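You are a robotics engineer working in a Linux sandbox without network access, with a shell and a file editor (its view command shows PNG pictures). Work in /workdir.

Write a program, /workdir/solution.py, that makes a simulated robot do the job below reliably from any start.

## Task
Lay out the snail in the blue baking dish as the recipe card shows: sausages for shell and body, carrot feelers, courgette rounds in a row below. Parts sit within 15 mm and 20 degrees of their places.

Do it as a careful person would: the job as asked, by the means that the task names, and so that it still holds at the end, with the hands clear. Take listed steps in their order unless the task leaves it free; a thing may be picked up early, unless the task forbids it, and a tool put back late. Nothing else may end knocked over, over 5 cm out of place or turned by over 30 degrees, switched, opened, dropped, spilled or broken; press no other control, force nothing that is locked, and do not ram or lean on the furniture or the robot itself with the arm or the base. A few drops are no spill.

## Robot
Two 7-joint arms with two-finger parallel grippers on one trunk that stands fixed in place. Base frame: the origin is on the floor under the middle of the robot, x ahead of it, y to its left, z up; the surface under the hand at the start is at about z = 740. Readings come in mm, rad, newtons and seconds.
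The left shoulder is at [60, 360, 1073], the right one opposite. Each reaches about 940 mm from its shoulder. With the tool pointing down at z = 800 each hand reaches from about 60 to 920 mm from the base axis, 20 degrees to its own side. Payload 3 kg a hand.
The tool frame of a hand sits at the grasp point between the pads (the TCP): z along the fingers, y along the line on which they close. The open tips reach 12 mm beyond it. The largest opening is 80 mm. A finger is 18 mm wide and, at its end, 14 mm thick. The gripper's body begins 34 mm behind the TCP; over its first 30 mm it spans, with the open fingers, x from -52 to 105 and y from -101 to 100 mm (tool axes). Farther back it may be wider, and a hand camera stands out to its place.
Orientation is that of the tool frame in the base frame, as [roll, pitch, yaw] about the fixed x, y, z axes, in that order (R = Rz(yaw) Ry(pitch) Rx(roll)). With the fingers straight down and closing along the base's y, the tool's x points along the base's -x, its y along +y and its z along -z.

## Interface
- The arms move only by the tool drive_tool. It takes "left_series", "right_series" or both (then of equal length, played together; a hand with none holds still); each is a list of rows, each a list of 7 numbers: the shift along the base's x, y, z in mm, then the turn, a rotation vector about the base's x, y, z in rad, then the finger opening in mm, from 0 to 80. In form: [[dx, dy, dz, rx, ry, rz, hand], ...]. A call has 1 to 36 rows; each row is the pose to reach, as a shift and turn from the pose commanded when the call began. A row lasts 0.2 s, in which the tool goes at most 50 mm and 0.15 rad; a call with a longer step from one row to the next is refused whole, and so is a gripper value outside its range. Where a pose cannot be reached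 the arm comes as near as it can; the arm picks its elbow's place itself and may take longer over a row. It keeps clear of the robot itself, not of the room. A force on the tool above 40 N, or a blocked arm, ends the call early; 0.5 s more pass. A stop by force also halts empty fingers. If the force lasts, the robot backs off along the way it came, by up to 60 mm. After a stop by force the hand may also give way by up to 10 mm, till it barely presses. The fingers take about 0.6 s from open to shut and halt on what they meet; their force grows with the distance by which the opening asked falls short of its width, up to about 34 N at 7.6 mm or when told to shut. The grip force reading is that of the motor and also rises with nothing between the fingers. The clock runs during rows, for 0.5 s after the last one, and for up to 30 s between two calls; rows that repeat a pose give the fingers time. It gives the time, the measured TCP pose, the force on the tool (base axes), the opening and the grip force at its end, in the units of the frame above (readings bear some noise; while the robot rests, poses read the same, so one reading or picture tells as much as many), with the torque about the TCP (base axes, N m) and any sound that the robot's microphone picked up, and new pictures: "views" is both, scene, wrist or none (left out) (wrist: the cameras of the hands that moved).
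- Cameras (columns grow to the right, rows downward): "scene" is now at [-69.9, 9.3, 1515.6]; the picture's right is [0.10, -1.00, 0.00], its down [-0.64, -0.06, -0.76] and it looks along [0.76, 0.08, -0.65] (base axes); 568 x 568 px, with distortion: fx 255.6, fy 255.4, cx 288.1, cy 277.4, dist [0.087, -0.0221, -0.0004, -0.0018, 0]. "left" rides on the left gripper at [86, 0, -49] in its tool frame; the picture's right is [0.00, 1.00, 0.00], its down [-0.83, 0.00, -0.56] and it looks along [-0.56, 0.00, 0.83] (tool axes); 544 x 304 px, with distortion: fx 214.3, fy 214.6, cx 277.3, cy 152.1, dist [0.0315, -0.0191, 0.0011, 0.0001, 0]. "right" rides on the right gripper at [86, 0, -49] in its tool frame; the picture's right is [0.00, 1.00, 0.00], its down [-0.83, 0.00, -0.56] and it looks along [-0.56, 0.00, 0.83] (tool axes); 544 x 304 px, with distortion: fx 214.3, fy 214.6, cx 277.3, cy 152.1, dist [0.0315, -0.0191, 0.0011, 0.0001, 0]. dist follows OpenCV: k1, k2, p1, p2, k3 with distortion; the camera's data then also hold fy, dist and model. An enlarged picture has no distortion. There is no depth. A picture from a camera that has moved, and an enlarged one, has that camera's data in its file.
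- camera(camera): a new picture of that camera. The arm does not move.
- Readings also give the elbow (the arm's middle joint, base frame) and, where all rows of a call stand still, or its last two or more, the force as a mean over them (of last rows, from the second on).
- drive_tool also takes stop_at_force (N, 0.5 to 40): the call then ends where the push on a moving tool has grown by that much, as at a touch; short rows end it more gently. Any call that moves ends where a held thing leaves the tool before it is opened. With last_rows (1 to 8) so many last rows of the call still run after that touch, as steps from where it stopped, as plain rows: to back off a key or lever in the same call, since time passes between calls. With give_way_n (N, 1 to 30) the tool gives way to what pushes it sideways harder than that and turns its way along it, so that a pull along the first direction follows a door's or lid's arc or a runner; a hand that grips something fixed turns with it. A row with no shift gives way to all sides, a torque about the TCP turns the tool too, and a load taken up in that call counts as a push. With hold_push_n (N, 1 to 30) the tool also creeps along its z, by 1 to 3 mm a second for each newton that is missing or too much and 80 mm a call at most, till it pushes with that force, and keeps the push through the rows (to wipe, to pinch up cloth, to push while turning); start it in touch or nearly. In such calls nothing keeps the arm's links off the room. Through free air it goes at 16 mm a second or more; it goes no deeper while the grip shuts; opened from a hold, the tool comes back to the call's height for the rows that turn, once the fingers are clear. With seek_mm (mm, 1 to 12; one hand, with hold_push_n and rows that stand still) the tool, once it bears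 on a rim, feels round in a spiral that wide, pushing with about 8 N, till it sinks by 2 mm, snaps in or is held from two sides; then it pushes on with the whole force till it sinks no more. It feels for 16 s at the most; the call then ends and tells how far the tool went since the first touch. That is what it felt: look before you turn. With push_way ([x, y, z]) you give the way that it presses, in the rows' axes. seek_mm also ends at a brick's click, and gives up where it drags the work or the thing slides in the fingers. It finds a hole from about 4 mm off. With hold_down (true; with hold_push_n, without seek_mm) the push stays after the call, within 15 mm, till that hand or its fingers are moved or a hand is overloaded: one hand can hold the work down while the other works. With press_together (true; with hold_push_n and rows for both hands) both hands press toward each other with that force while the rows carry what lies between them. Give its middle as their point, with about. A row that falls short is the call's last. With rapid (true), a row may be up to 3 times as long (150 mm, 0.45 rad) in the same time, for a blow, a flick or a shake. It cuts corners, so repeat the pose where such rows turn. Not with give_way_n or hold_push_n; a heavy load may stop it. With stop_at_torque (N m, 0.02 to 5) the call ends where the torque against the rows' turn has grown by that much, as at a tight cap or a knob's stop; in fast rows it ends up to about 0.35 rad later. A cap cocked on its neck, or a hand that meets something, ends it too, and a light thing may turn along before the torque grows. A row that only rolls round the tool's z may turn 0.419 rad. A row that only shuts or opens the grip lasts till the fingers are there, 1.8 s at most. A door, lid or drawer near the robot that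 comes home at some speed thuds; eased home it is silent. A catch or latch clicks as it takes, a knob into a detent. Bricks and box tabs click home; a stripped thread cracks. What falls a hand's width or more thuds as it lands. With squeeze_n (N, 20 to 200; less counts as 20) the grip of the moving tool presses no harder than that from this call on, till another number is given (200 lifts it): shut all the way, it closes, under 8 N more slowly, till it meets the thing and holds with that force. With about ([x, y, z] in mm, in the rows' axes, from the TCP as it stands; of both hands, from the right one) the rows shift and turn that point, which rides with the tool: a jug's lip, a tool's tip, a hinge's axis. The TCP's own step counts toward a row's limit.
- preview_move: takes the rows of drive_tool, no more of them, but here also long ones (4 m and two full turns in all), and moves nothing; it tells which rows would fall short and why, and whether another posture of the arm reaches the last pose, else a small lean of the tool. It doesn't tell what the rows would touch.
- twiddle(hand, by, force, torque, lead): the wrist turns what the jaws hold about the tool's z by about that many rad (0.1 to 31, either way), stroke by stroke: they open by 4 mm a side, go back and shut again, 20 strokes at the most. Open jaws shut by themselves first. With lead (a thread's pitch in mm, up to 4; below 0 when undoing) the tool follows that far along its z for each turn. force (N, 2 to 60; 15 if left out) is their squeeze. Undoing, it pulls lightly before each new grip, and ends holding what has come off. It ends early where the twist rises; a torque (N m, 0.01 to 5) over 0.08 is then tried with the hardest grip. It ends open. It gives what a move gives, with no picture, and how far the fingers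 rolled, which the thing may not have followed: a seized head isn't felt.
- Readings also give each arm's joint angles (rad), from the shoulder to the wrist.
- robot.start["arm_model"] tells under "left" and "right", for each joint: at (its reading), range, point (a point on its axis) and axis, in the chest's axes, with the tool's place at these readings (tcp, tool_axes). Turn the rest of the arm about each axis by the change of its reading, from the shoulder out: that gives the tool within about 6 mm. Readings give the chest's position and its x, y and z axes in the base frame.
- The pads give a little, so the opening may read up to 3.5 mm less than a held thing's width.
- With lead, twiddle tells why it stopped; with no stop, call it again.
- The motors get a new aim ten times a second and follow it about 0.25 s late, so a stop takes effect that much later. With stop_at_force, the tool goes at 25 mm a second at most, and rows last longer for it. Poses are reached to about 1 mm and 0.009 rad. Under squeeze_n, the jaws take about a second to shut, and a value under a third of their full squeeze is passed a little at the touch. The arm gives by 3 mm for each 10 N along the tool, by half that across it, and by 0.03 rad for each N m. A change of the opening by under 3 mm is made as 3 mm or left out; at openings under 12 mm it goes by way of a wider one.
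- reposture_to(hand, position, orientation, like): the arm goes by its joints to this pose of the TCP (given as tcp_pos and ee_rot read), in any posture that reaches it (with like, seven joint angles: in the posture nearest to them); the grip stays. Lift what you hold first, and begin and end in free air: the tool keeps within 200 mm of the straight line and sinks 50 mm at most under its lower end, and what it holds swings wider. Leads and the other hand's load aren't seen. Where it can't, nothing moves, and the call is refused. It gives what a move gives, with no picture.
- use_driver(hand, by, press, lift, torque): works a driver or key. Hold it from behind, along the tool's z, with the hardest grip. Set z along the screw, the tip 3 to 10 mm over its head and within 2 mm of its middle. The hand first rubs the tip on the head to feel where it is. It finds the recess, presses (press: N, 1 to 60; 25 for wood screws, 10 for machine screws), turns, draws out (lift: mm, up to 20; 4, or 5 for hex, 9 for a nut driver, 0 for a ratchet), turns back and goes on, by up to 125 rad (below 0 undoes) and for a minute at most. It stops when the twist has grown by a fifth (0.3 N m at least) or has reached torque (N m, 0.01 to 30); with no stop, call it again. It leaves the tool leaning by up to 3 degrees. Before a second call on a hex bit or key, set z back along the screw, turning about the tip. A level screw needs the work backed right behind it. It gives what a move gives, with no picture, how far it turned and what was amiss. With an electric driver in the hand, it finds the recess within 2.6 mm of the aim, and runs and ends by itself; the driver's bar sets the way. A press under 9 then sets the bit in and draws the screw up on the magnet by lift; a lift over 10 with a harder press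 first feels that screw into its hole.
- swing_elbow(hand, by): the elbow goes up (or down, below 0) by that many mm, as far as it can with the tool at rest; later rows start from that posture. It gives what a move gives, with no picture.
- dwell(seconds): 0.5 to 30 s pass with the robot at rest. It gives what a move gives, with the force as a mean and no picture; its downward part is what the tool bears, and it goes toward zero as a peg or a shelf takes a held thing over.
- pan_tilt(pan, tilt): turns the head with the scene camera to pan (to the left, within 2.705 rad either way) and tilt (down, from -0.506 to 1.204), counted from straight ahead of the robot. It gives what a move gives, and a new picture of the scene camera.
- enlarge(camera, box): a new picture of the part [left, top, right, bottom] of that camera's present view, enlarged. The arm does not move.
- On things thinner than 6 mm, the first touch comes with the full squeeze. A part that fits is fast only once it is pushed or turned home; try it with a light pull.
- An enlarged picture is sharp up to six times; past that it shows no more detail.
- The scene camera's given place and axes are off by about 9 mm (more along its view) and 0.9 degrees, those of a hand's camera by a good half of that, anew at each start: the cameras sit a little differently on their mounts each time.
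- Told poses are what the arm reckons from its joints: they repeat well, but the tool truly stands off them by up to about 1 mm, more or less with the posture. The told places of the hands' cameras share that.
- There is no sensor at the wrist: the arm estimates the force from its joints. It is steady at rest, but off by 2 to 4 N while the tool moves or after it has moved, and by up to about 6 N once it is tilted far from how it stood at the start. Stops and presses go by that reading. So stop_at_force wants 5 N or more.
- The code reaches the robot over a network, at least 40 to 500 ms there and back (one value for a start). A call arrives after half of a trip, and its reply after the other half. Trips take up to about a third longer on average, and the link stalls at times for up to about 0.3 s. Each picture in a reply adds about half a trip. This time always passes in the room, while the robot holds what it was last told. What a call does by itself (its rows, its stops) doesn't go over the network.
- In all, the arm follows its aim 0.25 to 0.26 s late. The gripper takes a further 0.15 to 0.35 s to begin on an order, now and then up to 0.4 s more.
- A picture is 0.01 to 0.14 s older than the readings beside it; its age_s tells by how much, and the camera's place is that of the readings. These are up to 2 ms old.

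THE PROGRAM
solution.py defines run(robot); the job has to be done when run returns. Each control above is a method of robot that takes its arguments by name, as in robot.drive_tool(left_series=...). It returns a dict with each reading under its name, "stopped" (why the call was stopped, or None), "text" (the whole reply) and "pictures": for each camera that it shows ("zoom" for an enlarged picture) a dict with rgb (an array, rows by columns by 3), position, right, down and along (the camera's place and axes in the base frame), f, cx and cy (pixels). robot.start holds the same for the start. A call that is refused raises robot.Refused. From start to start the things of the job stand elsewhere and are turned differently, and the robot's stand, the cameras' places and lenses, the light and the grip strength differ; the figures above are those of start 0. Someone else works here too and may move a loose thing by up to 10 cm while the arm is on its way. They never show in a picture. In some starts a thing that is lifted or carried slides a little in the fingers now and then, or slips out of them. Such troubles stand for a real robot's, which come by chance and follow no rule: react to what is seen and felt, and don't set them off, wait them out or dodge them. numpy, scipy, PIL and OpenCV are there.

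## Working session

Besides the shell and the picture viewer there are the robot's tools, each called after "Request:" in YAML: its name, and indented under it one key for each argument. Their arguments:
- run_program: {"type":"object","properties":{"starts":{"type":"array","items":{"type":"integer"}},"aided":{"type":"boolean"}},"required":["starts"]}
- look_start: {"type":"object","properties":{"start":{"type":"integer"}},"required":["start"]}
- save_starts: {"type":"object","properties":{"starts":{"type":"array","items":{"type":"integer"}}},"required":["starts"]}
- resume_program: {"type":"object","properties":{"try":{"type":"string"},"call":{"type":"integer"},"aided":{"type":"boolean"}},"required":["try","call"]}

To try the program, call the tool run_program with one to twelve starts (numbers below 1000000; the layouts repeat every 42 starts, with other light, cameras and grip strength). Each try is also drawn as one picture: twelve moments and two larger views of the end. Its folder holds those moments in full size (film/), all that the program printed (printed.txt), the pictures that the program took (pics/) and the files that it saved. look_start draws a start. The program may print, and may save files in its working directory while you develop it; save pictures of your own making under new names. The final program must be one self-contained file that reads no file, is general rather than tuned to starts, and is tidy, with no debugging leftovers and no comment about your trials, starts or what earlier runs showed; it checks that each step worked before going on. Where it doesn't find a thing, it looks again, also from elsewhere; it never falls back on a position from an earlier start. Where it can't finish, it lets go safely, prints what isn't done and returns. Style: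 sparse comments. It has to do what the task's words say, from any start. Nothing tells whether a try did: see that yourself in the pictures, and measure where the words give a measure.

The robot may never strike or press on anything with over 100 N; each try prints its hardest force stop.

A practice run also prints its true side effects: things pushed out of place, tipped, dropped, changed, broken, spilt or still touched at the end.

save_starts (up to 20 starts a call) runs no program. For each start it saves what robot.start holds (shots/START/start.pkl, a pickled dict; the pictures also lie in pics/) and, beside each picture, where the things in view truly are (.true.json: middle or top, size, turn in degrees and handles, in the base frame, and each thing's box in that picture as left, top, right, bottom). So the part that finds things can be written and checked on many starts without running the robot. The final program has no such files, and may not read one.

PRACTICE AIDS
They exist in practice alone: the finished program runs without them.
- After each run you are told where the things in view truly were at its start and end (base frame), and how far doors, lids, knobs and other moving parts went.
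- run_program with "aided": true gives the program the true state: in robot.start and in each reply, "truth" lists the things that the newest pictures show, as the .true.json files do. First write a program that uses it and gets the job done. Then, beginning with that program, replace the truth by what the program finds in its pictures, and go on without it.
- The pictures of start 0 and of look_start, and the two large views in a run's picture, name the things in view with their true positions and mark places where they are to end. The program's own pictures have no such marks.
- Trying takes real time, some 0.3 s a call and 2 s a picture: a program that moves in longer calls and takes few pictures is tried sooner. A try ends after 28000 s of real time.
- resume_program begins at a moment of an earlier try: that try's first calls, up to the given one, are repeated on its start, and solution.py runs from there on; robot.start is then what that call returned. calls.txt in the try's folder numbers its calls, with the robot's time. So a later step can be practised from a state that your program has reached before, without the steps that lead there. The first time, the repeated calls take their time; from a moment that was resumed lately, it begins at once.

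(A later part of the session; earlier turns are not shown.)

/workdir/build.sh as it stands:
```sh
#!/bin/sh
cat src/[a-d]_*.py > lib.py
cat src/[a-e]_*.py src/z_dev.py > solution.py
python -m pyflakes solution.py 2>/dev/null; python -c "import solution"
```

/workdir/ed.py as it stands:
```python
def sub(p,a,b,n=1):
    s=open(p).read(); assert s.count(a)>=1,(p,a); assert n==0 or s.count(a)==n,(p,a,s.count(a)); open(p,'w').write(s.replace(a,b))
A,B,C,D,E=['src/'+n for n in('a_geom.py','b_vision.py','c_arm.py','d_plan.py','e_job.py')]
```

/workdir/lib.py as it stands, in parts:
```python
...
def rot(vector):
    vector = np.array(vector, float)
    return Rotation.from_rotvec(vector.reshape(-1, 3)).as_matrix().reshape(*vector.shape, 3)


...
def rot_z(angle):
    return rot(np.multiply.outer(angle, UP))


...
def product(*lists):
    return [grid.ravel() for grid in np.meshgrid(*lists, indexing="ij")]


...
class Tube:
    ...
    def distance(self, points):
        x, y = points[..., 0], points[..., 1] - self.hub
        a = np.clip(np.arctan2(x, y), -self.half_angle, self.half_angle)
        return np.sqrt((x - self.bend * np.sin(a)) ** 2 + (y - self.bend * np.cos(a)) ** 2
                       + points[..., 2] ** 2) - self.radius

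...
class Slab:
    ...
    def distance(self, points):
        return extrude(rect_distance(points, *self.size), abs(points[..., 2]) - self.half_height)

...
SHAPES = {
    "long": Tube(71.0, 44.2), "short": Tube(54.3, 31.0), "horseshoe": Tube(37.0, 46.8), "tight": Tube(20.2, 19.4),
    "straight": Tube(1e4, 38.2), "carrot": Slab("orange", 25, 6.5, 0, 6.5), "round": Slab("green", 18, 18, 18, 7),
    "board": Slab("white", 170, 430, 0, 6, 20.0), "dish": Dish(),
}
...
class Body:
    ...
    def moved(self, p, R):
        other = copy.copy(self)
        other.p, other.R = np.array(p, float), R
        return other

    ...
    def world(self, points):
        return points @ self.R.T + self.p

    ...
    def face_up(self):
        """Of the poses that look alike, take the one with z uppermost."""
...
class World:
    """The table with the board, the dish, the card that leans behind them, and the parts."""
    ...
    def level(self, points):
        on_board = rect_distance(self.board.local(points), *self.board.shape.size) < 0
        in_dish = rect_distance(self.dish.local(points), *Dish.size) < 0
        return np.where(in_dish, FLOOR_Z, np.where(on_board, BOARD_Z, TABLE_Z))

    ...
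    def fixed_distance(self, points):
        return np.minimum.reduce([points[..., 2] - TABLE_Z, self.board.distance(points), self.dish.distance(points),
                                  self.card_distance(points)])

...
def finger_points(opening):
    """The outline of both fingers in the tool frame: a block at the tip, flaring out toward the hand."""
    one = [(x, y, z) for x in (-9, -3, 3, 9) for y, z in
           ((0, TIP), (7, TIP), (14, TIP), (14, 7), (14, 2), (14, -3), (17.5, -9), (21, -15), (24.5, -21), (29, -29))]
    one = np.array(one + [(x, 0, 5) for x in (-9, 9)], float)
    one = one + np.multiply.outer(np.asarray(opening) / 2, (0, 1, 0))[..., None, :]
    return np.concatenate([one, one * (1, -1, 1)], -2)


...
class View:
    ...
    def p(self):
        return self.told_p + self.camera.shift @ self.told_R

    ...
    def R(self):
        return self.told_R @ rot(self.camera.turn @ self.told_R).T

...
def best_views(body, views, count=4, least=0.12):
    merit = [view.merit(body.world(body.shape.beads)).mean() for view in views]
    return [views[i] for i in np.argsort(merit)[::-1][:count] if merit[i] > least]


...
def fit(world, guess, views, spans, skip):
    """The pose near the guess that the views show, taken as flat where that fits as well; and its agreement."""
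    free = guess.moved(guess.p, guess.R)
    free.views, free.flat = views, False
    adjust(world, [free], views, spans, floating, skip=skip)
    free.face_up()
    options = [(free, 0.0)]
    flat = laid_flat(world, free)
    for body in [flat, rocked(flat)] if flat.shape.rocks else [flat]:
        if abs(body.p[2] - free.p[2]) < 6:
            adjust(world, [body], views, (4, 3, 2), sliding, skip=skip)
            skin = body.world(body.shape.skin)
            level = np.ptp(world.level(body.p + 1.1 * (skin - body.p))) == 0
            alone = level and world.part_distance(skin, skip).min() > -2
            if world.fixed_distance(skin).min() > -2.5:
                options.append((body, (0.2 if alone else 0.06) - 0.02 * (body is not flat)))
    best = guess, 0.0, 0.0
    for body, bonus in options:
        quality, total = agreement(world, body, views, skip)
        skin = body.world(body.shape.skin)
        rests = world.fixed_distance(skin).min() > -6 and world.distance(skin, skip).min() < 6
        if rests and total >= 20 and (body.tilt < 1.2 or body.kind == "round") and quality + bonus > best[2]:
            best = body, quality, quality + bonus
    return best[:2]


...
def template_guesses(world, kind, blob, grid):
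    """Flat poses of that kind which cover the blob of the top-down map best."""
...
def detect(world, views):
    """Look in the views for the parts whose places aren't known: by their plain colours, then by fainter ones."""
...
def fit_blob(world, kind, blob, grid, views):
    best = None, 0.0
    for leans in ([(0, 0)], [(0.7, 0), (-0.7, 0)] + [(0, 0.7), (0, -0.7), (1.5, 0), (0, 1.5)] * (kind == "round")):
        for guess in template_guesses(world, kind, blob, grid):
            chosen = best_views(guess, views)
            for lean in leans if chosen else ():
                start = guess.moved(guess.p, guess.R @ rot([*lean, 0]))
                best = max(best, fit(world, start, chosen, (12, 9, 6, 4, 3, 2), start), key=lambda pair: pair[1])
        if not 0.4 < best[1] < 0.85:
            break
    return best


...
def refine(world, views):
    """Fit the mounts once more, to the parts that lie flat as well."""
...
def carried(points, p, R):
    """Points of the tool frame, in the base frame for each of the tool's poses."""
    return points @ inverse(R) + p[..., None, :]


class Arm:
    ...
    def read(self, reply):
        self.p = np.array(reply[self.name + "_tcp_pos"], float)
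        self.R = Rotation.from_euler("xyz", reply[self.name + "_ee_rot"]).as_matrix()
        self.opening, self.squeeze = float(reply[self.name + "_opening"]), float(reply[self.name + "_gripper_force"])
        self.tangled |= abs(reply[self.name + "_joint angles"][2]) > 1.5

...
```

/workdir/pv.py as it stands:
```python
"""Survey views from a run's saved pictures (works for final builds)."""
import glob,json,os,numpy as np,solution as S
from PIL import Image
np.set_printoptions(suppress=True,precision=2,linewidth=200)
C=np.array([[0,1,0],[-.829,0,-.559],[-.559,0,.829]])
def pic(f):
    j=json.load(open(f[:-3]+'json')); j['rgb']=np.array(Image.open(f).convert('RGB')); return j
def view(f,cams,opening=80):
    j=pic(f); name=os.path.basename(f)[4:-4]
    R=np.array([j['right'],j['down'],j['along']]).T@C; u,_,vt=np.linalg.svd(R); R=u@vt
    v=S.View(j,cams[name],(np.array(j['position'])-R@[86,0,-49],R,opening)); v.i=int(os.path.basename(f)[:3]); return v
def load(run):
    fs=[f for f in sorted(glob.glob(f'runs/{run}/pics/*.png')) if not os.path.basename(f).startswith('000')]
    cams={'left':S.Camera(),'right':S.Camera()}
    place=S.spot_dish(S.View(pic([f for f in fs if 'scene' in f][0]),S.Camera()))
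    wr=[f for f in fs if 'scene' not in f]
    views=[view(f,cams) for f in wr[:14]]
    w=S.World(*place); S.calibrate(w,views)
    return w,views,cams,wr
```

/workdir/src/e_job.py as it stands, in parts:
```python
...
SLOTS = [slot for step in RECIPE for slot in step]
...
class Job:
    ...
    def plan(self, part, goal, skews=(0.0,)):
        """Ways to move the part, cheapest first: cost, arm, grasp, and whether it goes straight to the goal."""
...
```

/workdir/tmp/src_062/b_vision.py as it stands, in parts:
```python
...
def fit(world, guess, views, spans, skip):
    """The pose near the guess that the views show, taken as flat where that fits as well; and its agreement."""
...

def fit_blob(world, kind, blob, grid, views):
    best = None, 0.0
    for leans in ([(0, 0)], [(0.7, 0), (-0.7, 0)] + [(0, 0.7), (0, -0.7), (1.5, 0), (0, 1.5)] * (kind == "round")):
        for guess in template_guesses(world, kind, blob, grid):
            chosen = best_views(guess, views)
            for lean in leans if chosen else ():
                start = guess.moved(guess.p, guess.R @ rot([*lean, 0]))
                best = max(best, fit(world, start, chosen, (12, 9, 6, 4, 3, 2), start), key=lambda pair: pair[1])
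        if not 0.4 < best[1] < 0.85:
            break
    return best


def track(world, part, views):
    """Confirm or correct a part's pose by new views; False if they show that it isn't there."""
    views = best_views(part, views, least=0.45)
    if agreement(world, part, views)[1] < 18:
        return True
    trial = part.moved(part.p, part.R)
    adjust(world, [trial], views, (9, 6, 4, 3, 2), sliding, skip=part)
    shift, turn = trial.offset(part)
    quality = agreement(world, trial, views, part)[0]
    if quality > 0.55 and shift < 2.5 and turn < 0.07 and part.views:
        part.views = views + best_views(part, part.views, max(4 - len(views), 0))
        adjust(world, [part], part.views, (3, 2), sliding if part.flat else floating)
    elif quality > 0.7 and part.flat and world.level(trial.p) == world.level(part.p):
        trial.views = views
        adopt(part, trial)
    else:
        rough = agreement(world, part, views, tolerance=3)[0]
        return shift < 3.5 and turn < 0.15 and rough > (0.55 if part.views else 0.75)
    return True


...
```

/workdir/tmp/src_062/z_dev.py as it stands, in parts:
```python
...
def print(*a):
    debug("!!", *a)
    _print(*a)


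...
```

View /workdir/tmp/b.png

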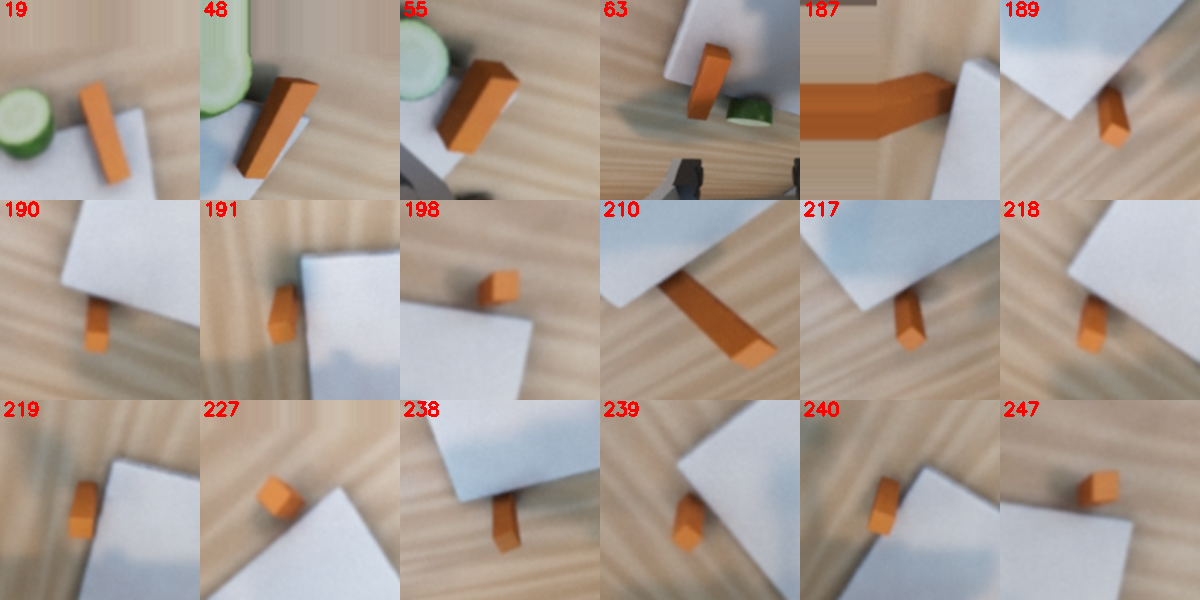

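```bash
cd /workdir; cat > t_86b.py <<'EOF'
import pickle,numpy as np,cv2,solution as S,sys
np.set_printoptions(suppress=True,precision=1,linewidth=200)
L=pickle.load(open('runs/069_start86/log.pkl','rb'))
car=S.Body('carrot',(830.4,-336.8,758.5),S.rot_z(np.radians(8)))
w=S.World(670.3,69.9,0)
for i in (55,56,57,63,64,65):
    r=L[i][2]; p=np.array(r['right_tcp_pos']); R=S.Rotation.from_euler('xyz',r['right_ee_rot']).as_matrix()
    f=S.carried(S.finger_points(r['right_opening']),p,R); d=car.distance(f); k=d.argmin()
    print(i,p,'y',R[:,1].round(2).tolist(),'z',R[:,2].round(2).tolist(),'carrot',d.min().round(1),'(+3)',car.distance(f+3*S.UP).min().round(1),f[k],S.finger_points(r['right_opening'])[k],'fixed',w.fixed_distance(f).min().round(1),'hand',car.distance(S.carried(S.HAND_POINTS,p,R)).min().round(1))
EOF
python t_86b.py; grep -h "pinch\|carried" runs/069_start*/debug.txt | awk '{ if($2=="pinch") print "p",$3,$5,$7,$9; else print "c",$3,$5,$7}' | awk '$1=="p"{w=$2; a=$3; o=$4; f=$5; if(f<8||f>15) print "pinch",$0} $1=="c"{ if($4<7) print "carried w",w,"first",f,$0}' | head -40;  grep -h "pinch" runs/069_start*/debug.txt | wc -l
```

```text
55 [ 851.1 -214.2  813. ] y [0.22, -0.97, -0.09] z [0.1, 0.12, -0.99] carrot 80.5 (+3) 81.7 [ 852.  -252.6  796. ] [-9.  39.1 12.4] fixed 45.5 hand 68.9
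56 [ 856.  -206.   763.8] y [0.22, -0.97, -0.09] z [0.1, 0.12, -0.99] carrot 66.6 (+3) 67.6 [ 856.1 -263.8  786.3] [ -9.   54.1 -29. ] fixed 1.9 hand 23.8
57 [ 856.1 -206.   764. ] y [0.22, -0.97, -0.09] z [0.1, 0.12, -0.99] carrot 74.7 (+3) 75.6 [ 854.4 -255.6  787.3] [ -9.   45.7 -29. ] fixed 2.3 hand 23.9
63 [ 841.8 -312.1  811.1] y [-0.52, 0.83, 0.19] z [0.1, 0.28, -0.95] carrot 25.3 (+3) 28.3 [ 856.1 -345.8  789.6] [  9.  -39.6  12.4] fixed 40.8 hand 67.1
64 [ 849.9 -300.6  766.6] y [-0.52, 0.83, 0.18] z [0.12, 0.28, -0.95] carrot 2.8 (+3) 2.8 [ 856.2 -324.9  755.1] [  9.  -25.6   5. ] fixed 5.2 hand 22.0
65 [ 849.7 -301.2  766.1] y [-0.52, 0.83, 0.18] z [0.11, 0.28, -0.95] carrot 2.9 (+3) 2.9 [ 857.9 -331.9  761.2] [  9.  -30.7  -3. ] fixed 3.2 hand 22.1
pinch p 19.5 14.0 17.1 17.4
pinch p 19.5 14.0 18.0 17.4
pinch p 19.2 13.7 18.6 16.1
pinch p 51.7 46.2 49.3 7.4
pinch p 51.7 46.2 49.0 7.3
pinch p 51.7 46.2 49.0 7.4
carried w 49.4 first 12.1 c 40.9 41.6 0.0
100
```

```bash
cd /workdir; grep -B7 -A12 "Trouble" runs/069_start258/debug.txt | cut -c1-140;  grep -B3 -A12 "Trouble" runs/069_start114/debug.txt | grep -v "pinch\|carried" | cut -c1-140
```

```text
[89]   left takes horseshoe [798.6 225.9 761. ] tilt 0 cost 0.2 direct True lean 0
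[93]    pinch 20.1 asked 14.6 opening 19.2 force 12.8
[94]    carried 14.6 opening 19.2 force 12.0
[97]   right takes tight [480.8 200.4 753.3] tilt 46 cost 4.4 direct False lean 8
[104]    pinch 49.4 asked 40.9 opening 44.4 force 12.1
[104]    opening 44.4 for 49.4
[104]    relay costs [2.2 2.2 2.2 2.3 2.3 2.3]
[105] !! Trouble: the right hand didn't get there: stopped in row 2 (right hand): the held thing left the tool; the commanded pose is now th
[107]    carried 40.9 opening 41.6 force 0.0
[110]    track round [576.2  69.7 765. ] known True 2.8 0.00
[110]    track round [574.3 119.1 765. ] known True 2.7 0.00
[110]    track tight [529.3 228.5 761. ] known False 0.0 0.00
[115] ('tight', -24.0, 34.8, -90) try 2
[115]   right takes tight [477.9 200.  754. ] tilt 41 cost 7.4 direct False lean 5
[120]    pinch 51.0 asked 45.5 opening 48.6 force 10.9
[120]    relay costs [2.6 2.5 2.7 2.8 2.8 2.8]
[121]    carried 45.5 opening 48.6 force 11.1
[124]    track tight [550.2 207.8 761. ] known True 7.3 0.02
[128] ('tight', -24.0, 34.8, -90) try 3
[128]   left takes tight [548.5 215.8 761. ] tilt 0 cost 0.8 direct True lean 0
[226]   right takes straight [ 597.4 -377.8  761. ] tilt 0 cost 0.6 direct True lean 0
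[234]   right takes straight [ 833.6 -401.   761. ] tilt 0 cost 0.0 direct True lean 0
[241]   right takes carrot [ 876.8 -376.5  756.4] tilt 2 cost 3.3 direct True lean 6
[248] !! Trouble: the carrot can't be gripped.
[251] ('carrot', 137.3, 61.5, 50) try 2
[251]   drag carrot [ 900.2 -248.2  746.5] 83 now 8.6 cost 2.5 by [ 10. -40.   0.] 8
[261] ('carrot', 137.3, 61.5, 50) try 3
[261]   right takes carrot [ 918.7 -285.8  746.5] tilt 0 cost 5.6 direct False lean 28
[264]    relay costs [1.2 1.2 1.3 1.3 1.3 1.3]
[268] ('carrot', 137.3, 61.5, 50) try 4
[268]   right takes carrot [ 799.3 -299.4  758.5] tilt 0 cost 0.1 direct True lean 0
[283] END ro:0/0 ro:2/0 ro:3/0 ro:3/0 ro:1/0 ro:2/0 ro:1/0 ho:2/2 ti:2/9 lo:4/1 lo:7/0 sh:3/2 sh:4/0 st:3/0 st:2/1 ca:2/1 ca:2/0 DISH 719.10
[283] !! Every part of the snail is in its place.
[283] real 829 s, cpu 60 s
```

```bash
cd /workdir; export OMP_NUM_THREADS=1; cat >> t_86b.py <<'EOF'
r=L[64][2]; p=np.array(r['right_tcp_pos']); R=S.Rotation.from_euler('xyz',r['right_ee_rot']).as_matrix()
x,y,z=S.product([-9,0,9],np.arange(0,14.1,1),np.arange(-30,12.5,1)); f=np.c_[x,-(y+25.6),z]; d=car.distance(f@R.T+p); print('dense',d.min(),f[d.argmin()])
EOF
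python t_86b.py | tail -1
cat > /tmp/e.py <<'EOF'
from ed import *
sub(B,"""(body.tilt < 1.2 or body.kind == "round")""","""(body.tilt < 1.2 or isinstance(body.shape, Slab))""")
sub(B,"""    for leans in ([(0, 0)], [(0.7, 0), (-0.7, 0)] + [(0, 0.7), (0, -0.7), (1.5, 0), (0, 1.5)] * (kind == "round")):
        for guess in template_guesses(world, kind, blob, grid):
            chosen = best_views(guess, views)
            for lean in leans if chosen else ():
                start = guess.moved(guess.p, guess.R @ rot([*lean, 0]))
""","""    on_end = [(0, 0.7), (0, -0.7), (1.5, 0), (0, 1.5)] * isinstance(SHAPES[kind], Slab)
    for leans in ([(0, 0)], [(0.7, 0), (-0.7, 0)] + on_end):
        for guess in template_guesses(world, kind, blob, grid):
            chosen = best_views(guess, views)
            for lean in leans if chosen else ():
                start = guess.moved(guess.p, guess.R @ rot([*lean, 0]))
""")
EOF
PYTHONPATH=. python /tmp/e.py; ./build.sh
cat > t_86c.py <<'EOF'
import pv,pickle,numpy as np,cv2,solution as S,sys
w,views,cams,wr=pv.load('069_start86'); S.detect(w,views); S.refine(w,views)
L=pickle.load(open('runs/069_start86/log.pkl','rb'))
def V(i):
    r=L[i][2]; a=[k for k in ('left','right') if k in r['pictures']][0]; c=r['pictures'][a]; c=dict(c,rgb=cv2.imdecode(c['rgb'],1))
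    return S.View(c,cams[a],(np.array(r[a+'_tcp_pos']),S.Rotation.from_euler('xyz',r[a+'_ee_rot']).as_matrix(),r[a+'_opening']))
car=min((p for p in w.parts if p.kind=='carrot'),key=lambda p:p.p[1]); keep=[p for p in w.parts if p.kind=='carrot']; w.parts=keep
pose=car.p,car.R
fb=S.fit_blob
def spy(world,kind,blob,grid,views):
    r=fb(world,kind,blob,grid,views); print('  blob',kind,grid[blob>.45].mean(0),(blob>.45).sum(),len(S.template_guesses(world,kind,blob,grid)),r[0] and (r[0].p,np.degrees(r[0].tilt).round()),round(r[1],2)); return r
S.fit_blob=spy
for ids in ([189,190,191],[217,218,219],[238,239,240],range(192,207),range(220,236)):
    vs=[V(i) for i in ids if L[i][2]['pictures'] and 'scene' not in L[i][2]['pictures']]
    car.known=False; car.p,car.R=pose; S.detect(w,vs); print(list(ids)[:1],car.known,car.p,np.degrees(car.tilt).round(),car.R[:,1])
    if car.known: pickle.dump((car.p,car.R),open('tmp/c86.pkl','wb'))
EOF
python t_86c.py
```

```text
dense 0.6806823922510858 [  9.  -25.6  -5. ]
  blob carrot [ 853.09 -330.78  760.04] 80 2 (array([ 858.29, -338.21,  746.15]), np.float64(37.0)) 0.26
  blob carrot [ 856.91 -328.93  760.04] 211 2 (array([ 850.87, -331.61,  763.58]), np.float64(89.0)) 0.94
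[189] True [ 850.87 -331.61  763.58] 89.0 [-0.96 -0.29  0.01]
  blob carrot [ 852.26 -330.93  760.04] 85 1 None 0.0
  blob carrot [ 855.21 -327.99  760.04] 201 2 (array([ 867.38, -337.7 ,  746.5 ]), np.float64(0.0)) 0.24
[217] False [ 830.69 -336.94  758.5 ] 0.0 [-0.12  0.99  0.  ]
  blob carrot [ 851.6  -330.22  760.04] 74 1 None 0.0
  blob carrot [ 852.46 -327.3   760.04] 163 1 None 0.0
[238] False [ 830.69 -336.94  758.5 ] 0.0 [-0.12  0.99  0.  ]
  blob carrot [ 854.55 -334.62  760.04] 53 1 (array([ 846.12, -315.31,  751.46]), np.float64(18.0)) 0.24
  blob carrot [444.23 582.82 759.96] 113 1 (array([444.49, 583.83, 746.5 ]), np.float64(0.0)) 0.0
  blob carrot [659.7  608.64 759.95] 228 1 (array([660.48, 613.89, 746.5 ]), np.float64(0.0)) 0.0
  blob carrot [701.32 630.17 759.95] 67 1 (array([702.48, 635.9 , 746.5 ]), np.float64(0.0)) 0.0
  blob carrot [728.   626.18 759.95] 304 1 (array([722.48, 625.91, 746.5 ]), np.float64(0.0)) 0.0
  blob carrot [764.12 630.98 759.95] 352 2 (array([760.48, 631.92, 746.5 ]), np.float64(0.0)) 0.0
  blob carrot [780.39 514.18 759.96] 69 0 None 0.0
  blob carrot [805.56 515.38 759.96] 44 0 None 0.0
  blob carrot [ 854.8  -334.22  760.04] 61 1 (array([ 856.97, -348.57,  757.76]), np.float64(18.0)) 0.21
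  blob carrot [881.55 387.78 759.97] 243 1 (array([882.54, 389.95, 746.5 ]), np.float64(0.0)) 0.0
[192] False [ 830.69 -336.94  758.5 ] 0.0 [-0.12  0.99  0.  ]
  blob carrot [ 854.86 -329.14  760.04] 63 2 (array([ 850.54, -332.09,  764.41]), np.float64(89.0)) 0.94
[220] True [ 850.54 -332.09  764.41] 89.0 [ 0.09 -1.    0.01]
```

```bash
cd /workdir; export OMP_NUM_THREADS=1; python - <<'EOF'
import re
s=open('src/b_vision.py').read()
a=s.index('def fit_blob'); b=s.index('def track(')
s=s[:a]+'''def fit_blob(world, kind, blob, grid, views):
    """The pose that explains a blob best, and its agreement: lying flat, else leaning, else standing on end."""
    flat, standing = template_guesses(world, kind, blob, grid), []
    leans = [(0.7, 0), (-0.7, 0)] + [(0, 0.7), (0, -0.7), (1.5, 0), (0, 1.5)] * isinstance(SHAPES[kind], Slab)
    leaning = [guess.moved(guess.p, guess.R @ rot([*lean, 0])) for guess in flat for lean in leans]
    if kind == "carrot":
        middle = grid[blob > 0.45].mean(0)
        middle[2] = world.level(middle) + SHAPES[kind].size[0]
        standing = [Body(kind, middle, rot_z(yaw) @ rot([0, np.pi / 2, 0])) for yaw in (0, np.pi / 4)]
    best = None, 0.0
    for guesses, least in ((flat, 0), (leaning, 0.4), (standing, 0)):
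        for guess in guesses if least <= best[1] < 0.85 else ():
            chosen = best_views(guess, views)
            if chosen:
                best = max(best, fit(world, guess, chosen, (12, 9, 6, 4, 3, 2), guess), key=lambda pair: pair[1])
    return best


'''+s[b:]
open('src/b_vision.py','w').write(s)
from ed import *
sub(A,"[(x, 0, 5) for x in (-9, 9)]","[(x, y, z) for x in (-9, 9) for y, z in ((0, 5), (0, -3), (0, -11), (7, 2))]")
EOF
./build.sh; python t_86c.py | grep -v "\[[4678][0-9.]* \+[3456]"
cat > t_86d.py <<'EOF'
import pickle,numpy as np,solution as S
np.set_printoptions(suppress=True,precision=2,linewidth=200)
start=pickle.load(open('tmp/w37.pkl','rb'))[1]
class R: start=start
rng=np.random.default_rng(0)
for k in range(8):
    w=S.World(670,70,0); job=S.Job(R()); job.world=w
    p,Rr=pickle.load(open('tmp/c86.pkl','rb'))
    if k: Rr=S.rot(rng.normal(0,.02,3))@S.rot_z(rng.uniform(0,6))@Rr
    part=S.Body('carrot',p,Rr); part.face_up(); part.known=True; part.flat=False; w.parts=[part]
    goal=w.goal(S.SLOTS[-1]); plans=job.plan(part,goal)
    print(k,np.degrees(part.tilt).round(1),[(round(c,1),a.name,d) for c,a,g,d in plans])
    if plans:
        c,a,g,d=plans[0]; print('   p',g.p-p,'z',g.R[:,2],'y',g.R[:,1],'w',round(g.width,1),'open',round(g.opening,1),'axis in tool',g.held_R[:,0],'faces',g.held_R[1,1:], 'true faces',g.R[:,1]@part.R)
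EOF
python t_86d.py
```

```text
  blob carrot [ 853.18 -330.9   760.03] 79 2 (array([ 850.98, -331.81,  764.18]), np.float64(90.0)) 0.93
[189] True [ 850.98 -331.81  764.18] 90.0 [ 0.18 -0.98 -0.  ]
  blob carrot [ 852.28 -330.91  760.03] 85 1 (array([ 850.93, -331.85,  763.68]), np.float64(90.0)) 0.94
[217] True [ 850.93 -331.85  763.68] 90.0 [ 0.06 -1.   -0.01]
  blob carrot [ 851.62 -330.2   760.03] 74 1 (array([ 850.77, -331.84,  763.41]), np.float64(89.0)) 0.95
[238] True [ 850.77 -331.84  763.41] 89.0 [ 0.08 -1.   -0.  ]
  blob carrot [ 854.57 -334.6   760.03] 53 1 (array([ 851.09, -332.1 ,  764.21]), np.float64(89.0)) 0.96
[192] True [ 851.09 -332.1   764.21] 89.0 [ 0.19 -0.98 -0.  ]
  blob carrot [ 854.81 -329.01  760.03] 64 2 (array([ 850.41, -332.08,  764.06]), np.float64(88.0)) 0.95
[220] True [ 850.41 -332.08  764.06] 88.0 [-0.09  1.   -0.01]
0 88.0 [(np.float64(5.6), 'right', False)]
   p [-2.08 -0.4   5.51] z [ 0.35  0.07 -0.93] y [-0.21  0.98 -0.01] w 14.5 open 28.5 axis in tool [-0.39 -0.   -0.92] faces [1. 0.] true faces [0.   0.99 0.13]
1 88.2 [(np.float64(5.5), 'right', False)]
   p [-1.95 -0.81  5.51] z [ 0.33  0.14 -0.93] y [-0.39  0.92 -0.  ] w 15.4 open 29.4 axis in tool [-0.39 -0.   -0.92] faces [1. 0.] true faces [-0.    0.98  0.2 ]
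2 88.7 [(np.float64(7.2), 'right', False)]
   p [-0.39  2.08  5.51] z [ 0.07 -0.35 -0.93] y [ 0.98  0.2  -0.01] w 17.2 open 31.2 axis in tool [-0.38 -0.   -0.92] faces [1. 0.] true faces [0.   0.91 0.41]
3 88.4 [(np.float64(5.9), 'right', False)]
   p [-0.47 -2.73  5.21] z [ 0.08  0.46 -0.88] y [-0.98  0.18  0.  ] w 16.0 open 30.0 axis in tool [-0.5   0.   -0.87] faces [ 1. -0.] true faces [-0.    0.97 -0.26]
4 85.7 [(np.float64(5.8), 'right', False)]
   p [-0.91 -3.6   6.97] z [ 0.12  0.46 -0.88] y [-0.98  0.21 -0.02] w 15.7 open 29.7 axis in tool [-0.54 -0.   -0.84] faces [1. 0.] true faces [-0.    0.97  0.24]
5 87.4 [(np.float64(5.4), 'right', False)]
   p [-1.88  0.97  5.51] z [ 0.32 -0.16 -0.93] y [0.47 0.88 0.  ] w 13.3 open 27.3 axis in tool [-0.32  0.   -0.95] faces [-1. -0.] true faces [-0.   -1.   -0.02]
6 88.3 [(np.float64(5.9), 'right', False)]
   p [-1.19  1.75  5.51] z [ 0.2  -0.3  -0.93] y [0.84 0.55 0.01] w 15.7 open 29.7 axis in tool [-0.39  0.   -0.92] faces [ 1. -0.] true faces [-0.    0.97 -0.23]
7 87.6 [(np.float64(5.2), 'right', False)]
   p [-1.92  0.88  5.51] z [ 0.33 -0.15 -0.93] y [0.42 0.91 0.  ] w 14.3 open 28.3 axis in tool [-0.4  -0.   -0.92] faces [ 1. -0.] true faces [ 0.    0.99 -0.1 ]
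```

Request:
resume_program:
  try: "069_start86"
  call: 332

```text
start 86: the program ran to its end; ended at 1254 s after 65 calls; force stops 0; side effects: none; picture: runs/070_start86/film.png
truly, at the start (base frame, mm): tight curled sausage middle [472.0, 236.0, 749.0], turned -47.0 degrees; horseshoe sausage middle [708.0, 317.0, 761.0], turned -4.0 degrees; short curved sausage middle [628.0, 498.0, 761.0], turned -125.0 degrees; short curved sausage middle [807.0, 458.0, 761.0], turned 24.0 degrees; long curved sausage middle [714.0, 418.0, 761.0], turned -112.0 degrees; long curved sausage middle [449.0, 329.0, 749.0], turned 98.0 degrees; straight sausage middle [572.0, -304.0, 761.0], turned -168.0 degrees; straight sausage middle [716.0, -375.0, 757.0], turned 129.0 degrees; carrot stick middle [800.0, -172.0, 758.0], turned -90.0 degrees; carrot stick middle [830.0, -337.0, 758.0], turned 8.0 degrees; courgette round middle [757.0, -277.0, 759.0], turned -104.0 degrees; courgette round middle [856.0, -206.0, 753.0], turned 147.0 degrees; courgette round middle [848.0, -294.0, 755.0], turned -91.0 degrees; courgette round middle [698.0, -261.0, 759.0], turned 120.0 degrees; courgette round middle [622.0, -162.0, 759.0], turned 22.0 degrees; courgette round middle [605.0, -247.0, 759.0], turned 160.0 degrees
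truly, at the end (base frame, mm): tight curled sausage middle [705.0, 95.0, 767.0], turned -179.0 degrees; horseshoe sausage middle [688.0, 135.0, 767.0], turned 0.0 degrees; short curved sausage middle [668.0, 70.0, 767.0], turned 135.0 degrees; short curved sausage middle [743.0, 70.0, 767.0], turned -136.0 degrees; long curved sausage middle [738.0, 159.0, 767.0], turned -45.0 degrees; long curved sausage middle [638.0, 157.0, 767.0], turned 45.0 degrees; straight sausage middle [617.0, 57.0, 767.0], turned -90.0 degrees; straight sausage middle [658.0, -14.0, 767.0], turned 158.0 degrees; carrot stick middle [743.0, -16.0, 764.0], turned -162.0 degrees; carrot stick middle [732.0, -67.0, 764.0], turned 140.0 degrees; courgette round middle [576.0, 120.0, 765.0], turned -70.0 degrees; courgette round middle [572.0, 174.0, 765.0], turned -75.0 degrees; courgette round middle [575.0, 220.0, 765.0], turned 5.0 degrees; courgette round middle [576.0, 71.0, 765.0], turned -158.0 degrees; courgette round middle [575.0, -79.0, 765.0], turned 138.0 degrees; courgette round middle [573.0, 22.0, 765.0], turned 165.0 degrees
Trouble: something seems to have moved.
Trouble: the carrot can't be gripped.
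Every part of the snail is in its place.
```

```bash
cd /workdir; cut -c1-170 runs/070_start86/debug.txt
```

```text
[17]    survey: short [668.2  70.7 767. ] pale 0.10
[17]    untangle right
[27]    inspection: short [668.2  70.8 767. ] pale 0.15
[35]    inspection: short [668.2  71.  767. ] pale 0.13
[35]   right takes carrot [ 851.1 -332.   763.7] tilt 89 cost 7.7 direct False lean 21
[36] !! Trouble: something seems to have moved.
[36] ('carrot', 137.3, 61.5, 50) try 2
[36] !! Trouble: the carrot can't be gripped.
[39] ('carrot', 137.3, 61.5, 50) try 3
[39]   right takes carrot [ 850.5 -331.7  763.2] tilt 89 cost 8.3 direct False lean 21
[42]    opening 13.0 for 17.4
[42]    relay costs [3.  3.  3.1 3.1 3.1 3.1]
[46]    track carrot [ 751.2 -312.5  758.5] known True 8.3 0.00
[49] ('carrot', 137.3, 61.5, 50) try 4
[49]   right takes carrot [ 755.3 -320.8  758.5] tilt 0 cost 0.0 direct True lean 0
[64]    inspection: short [668.1  70.8 767. ] pale 0.14
[65] END ro:0/0 ro:2/0 ro:3/0 ro:2/0 ro:2/0 ro:5/0 ro:0/0 ho:1/0 ti:1/0 lo:5/0 lo:5/0 sh:4/2 sh:4/0 st:1/0 st:2/1 ca:1/1 ca:1/0 DISH 670.1787011328181 70.05747767617059 0
[65] !! Every part of the snail is in its place.
[65] real 174 s, cpu 23 s
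```

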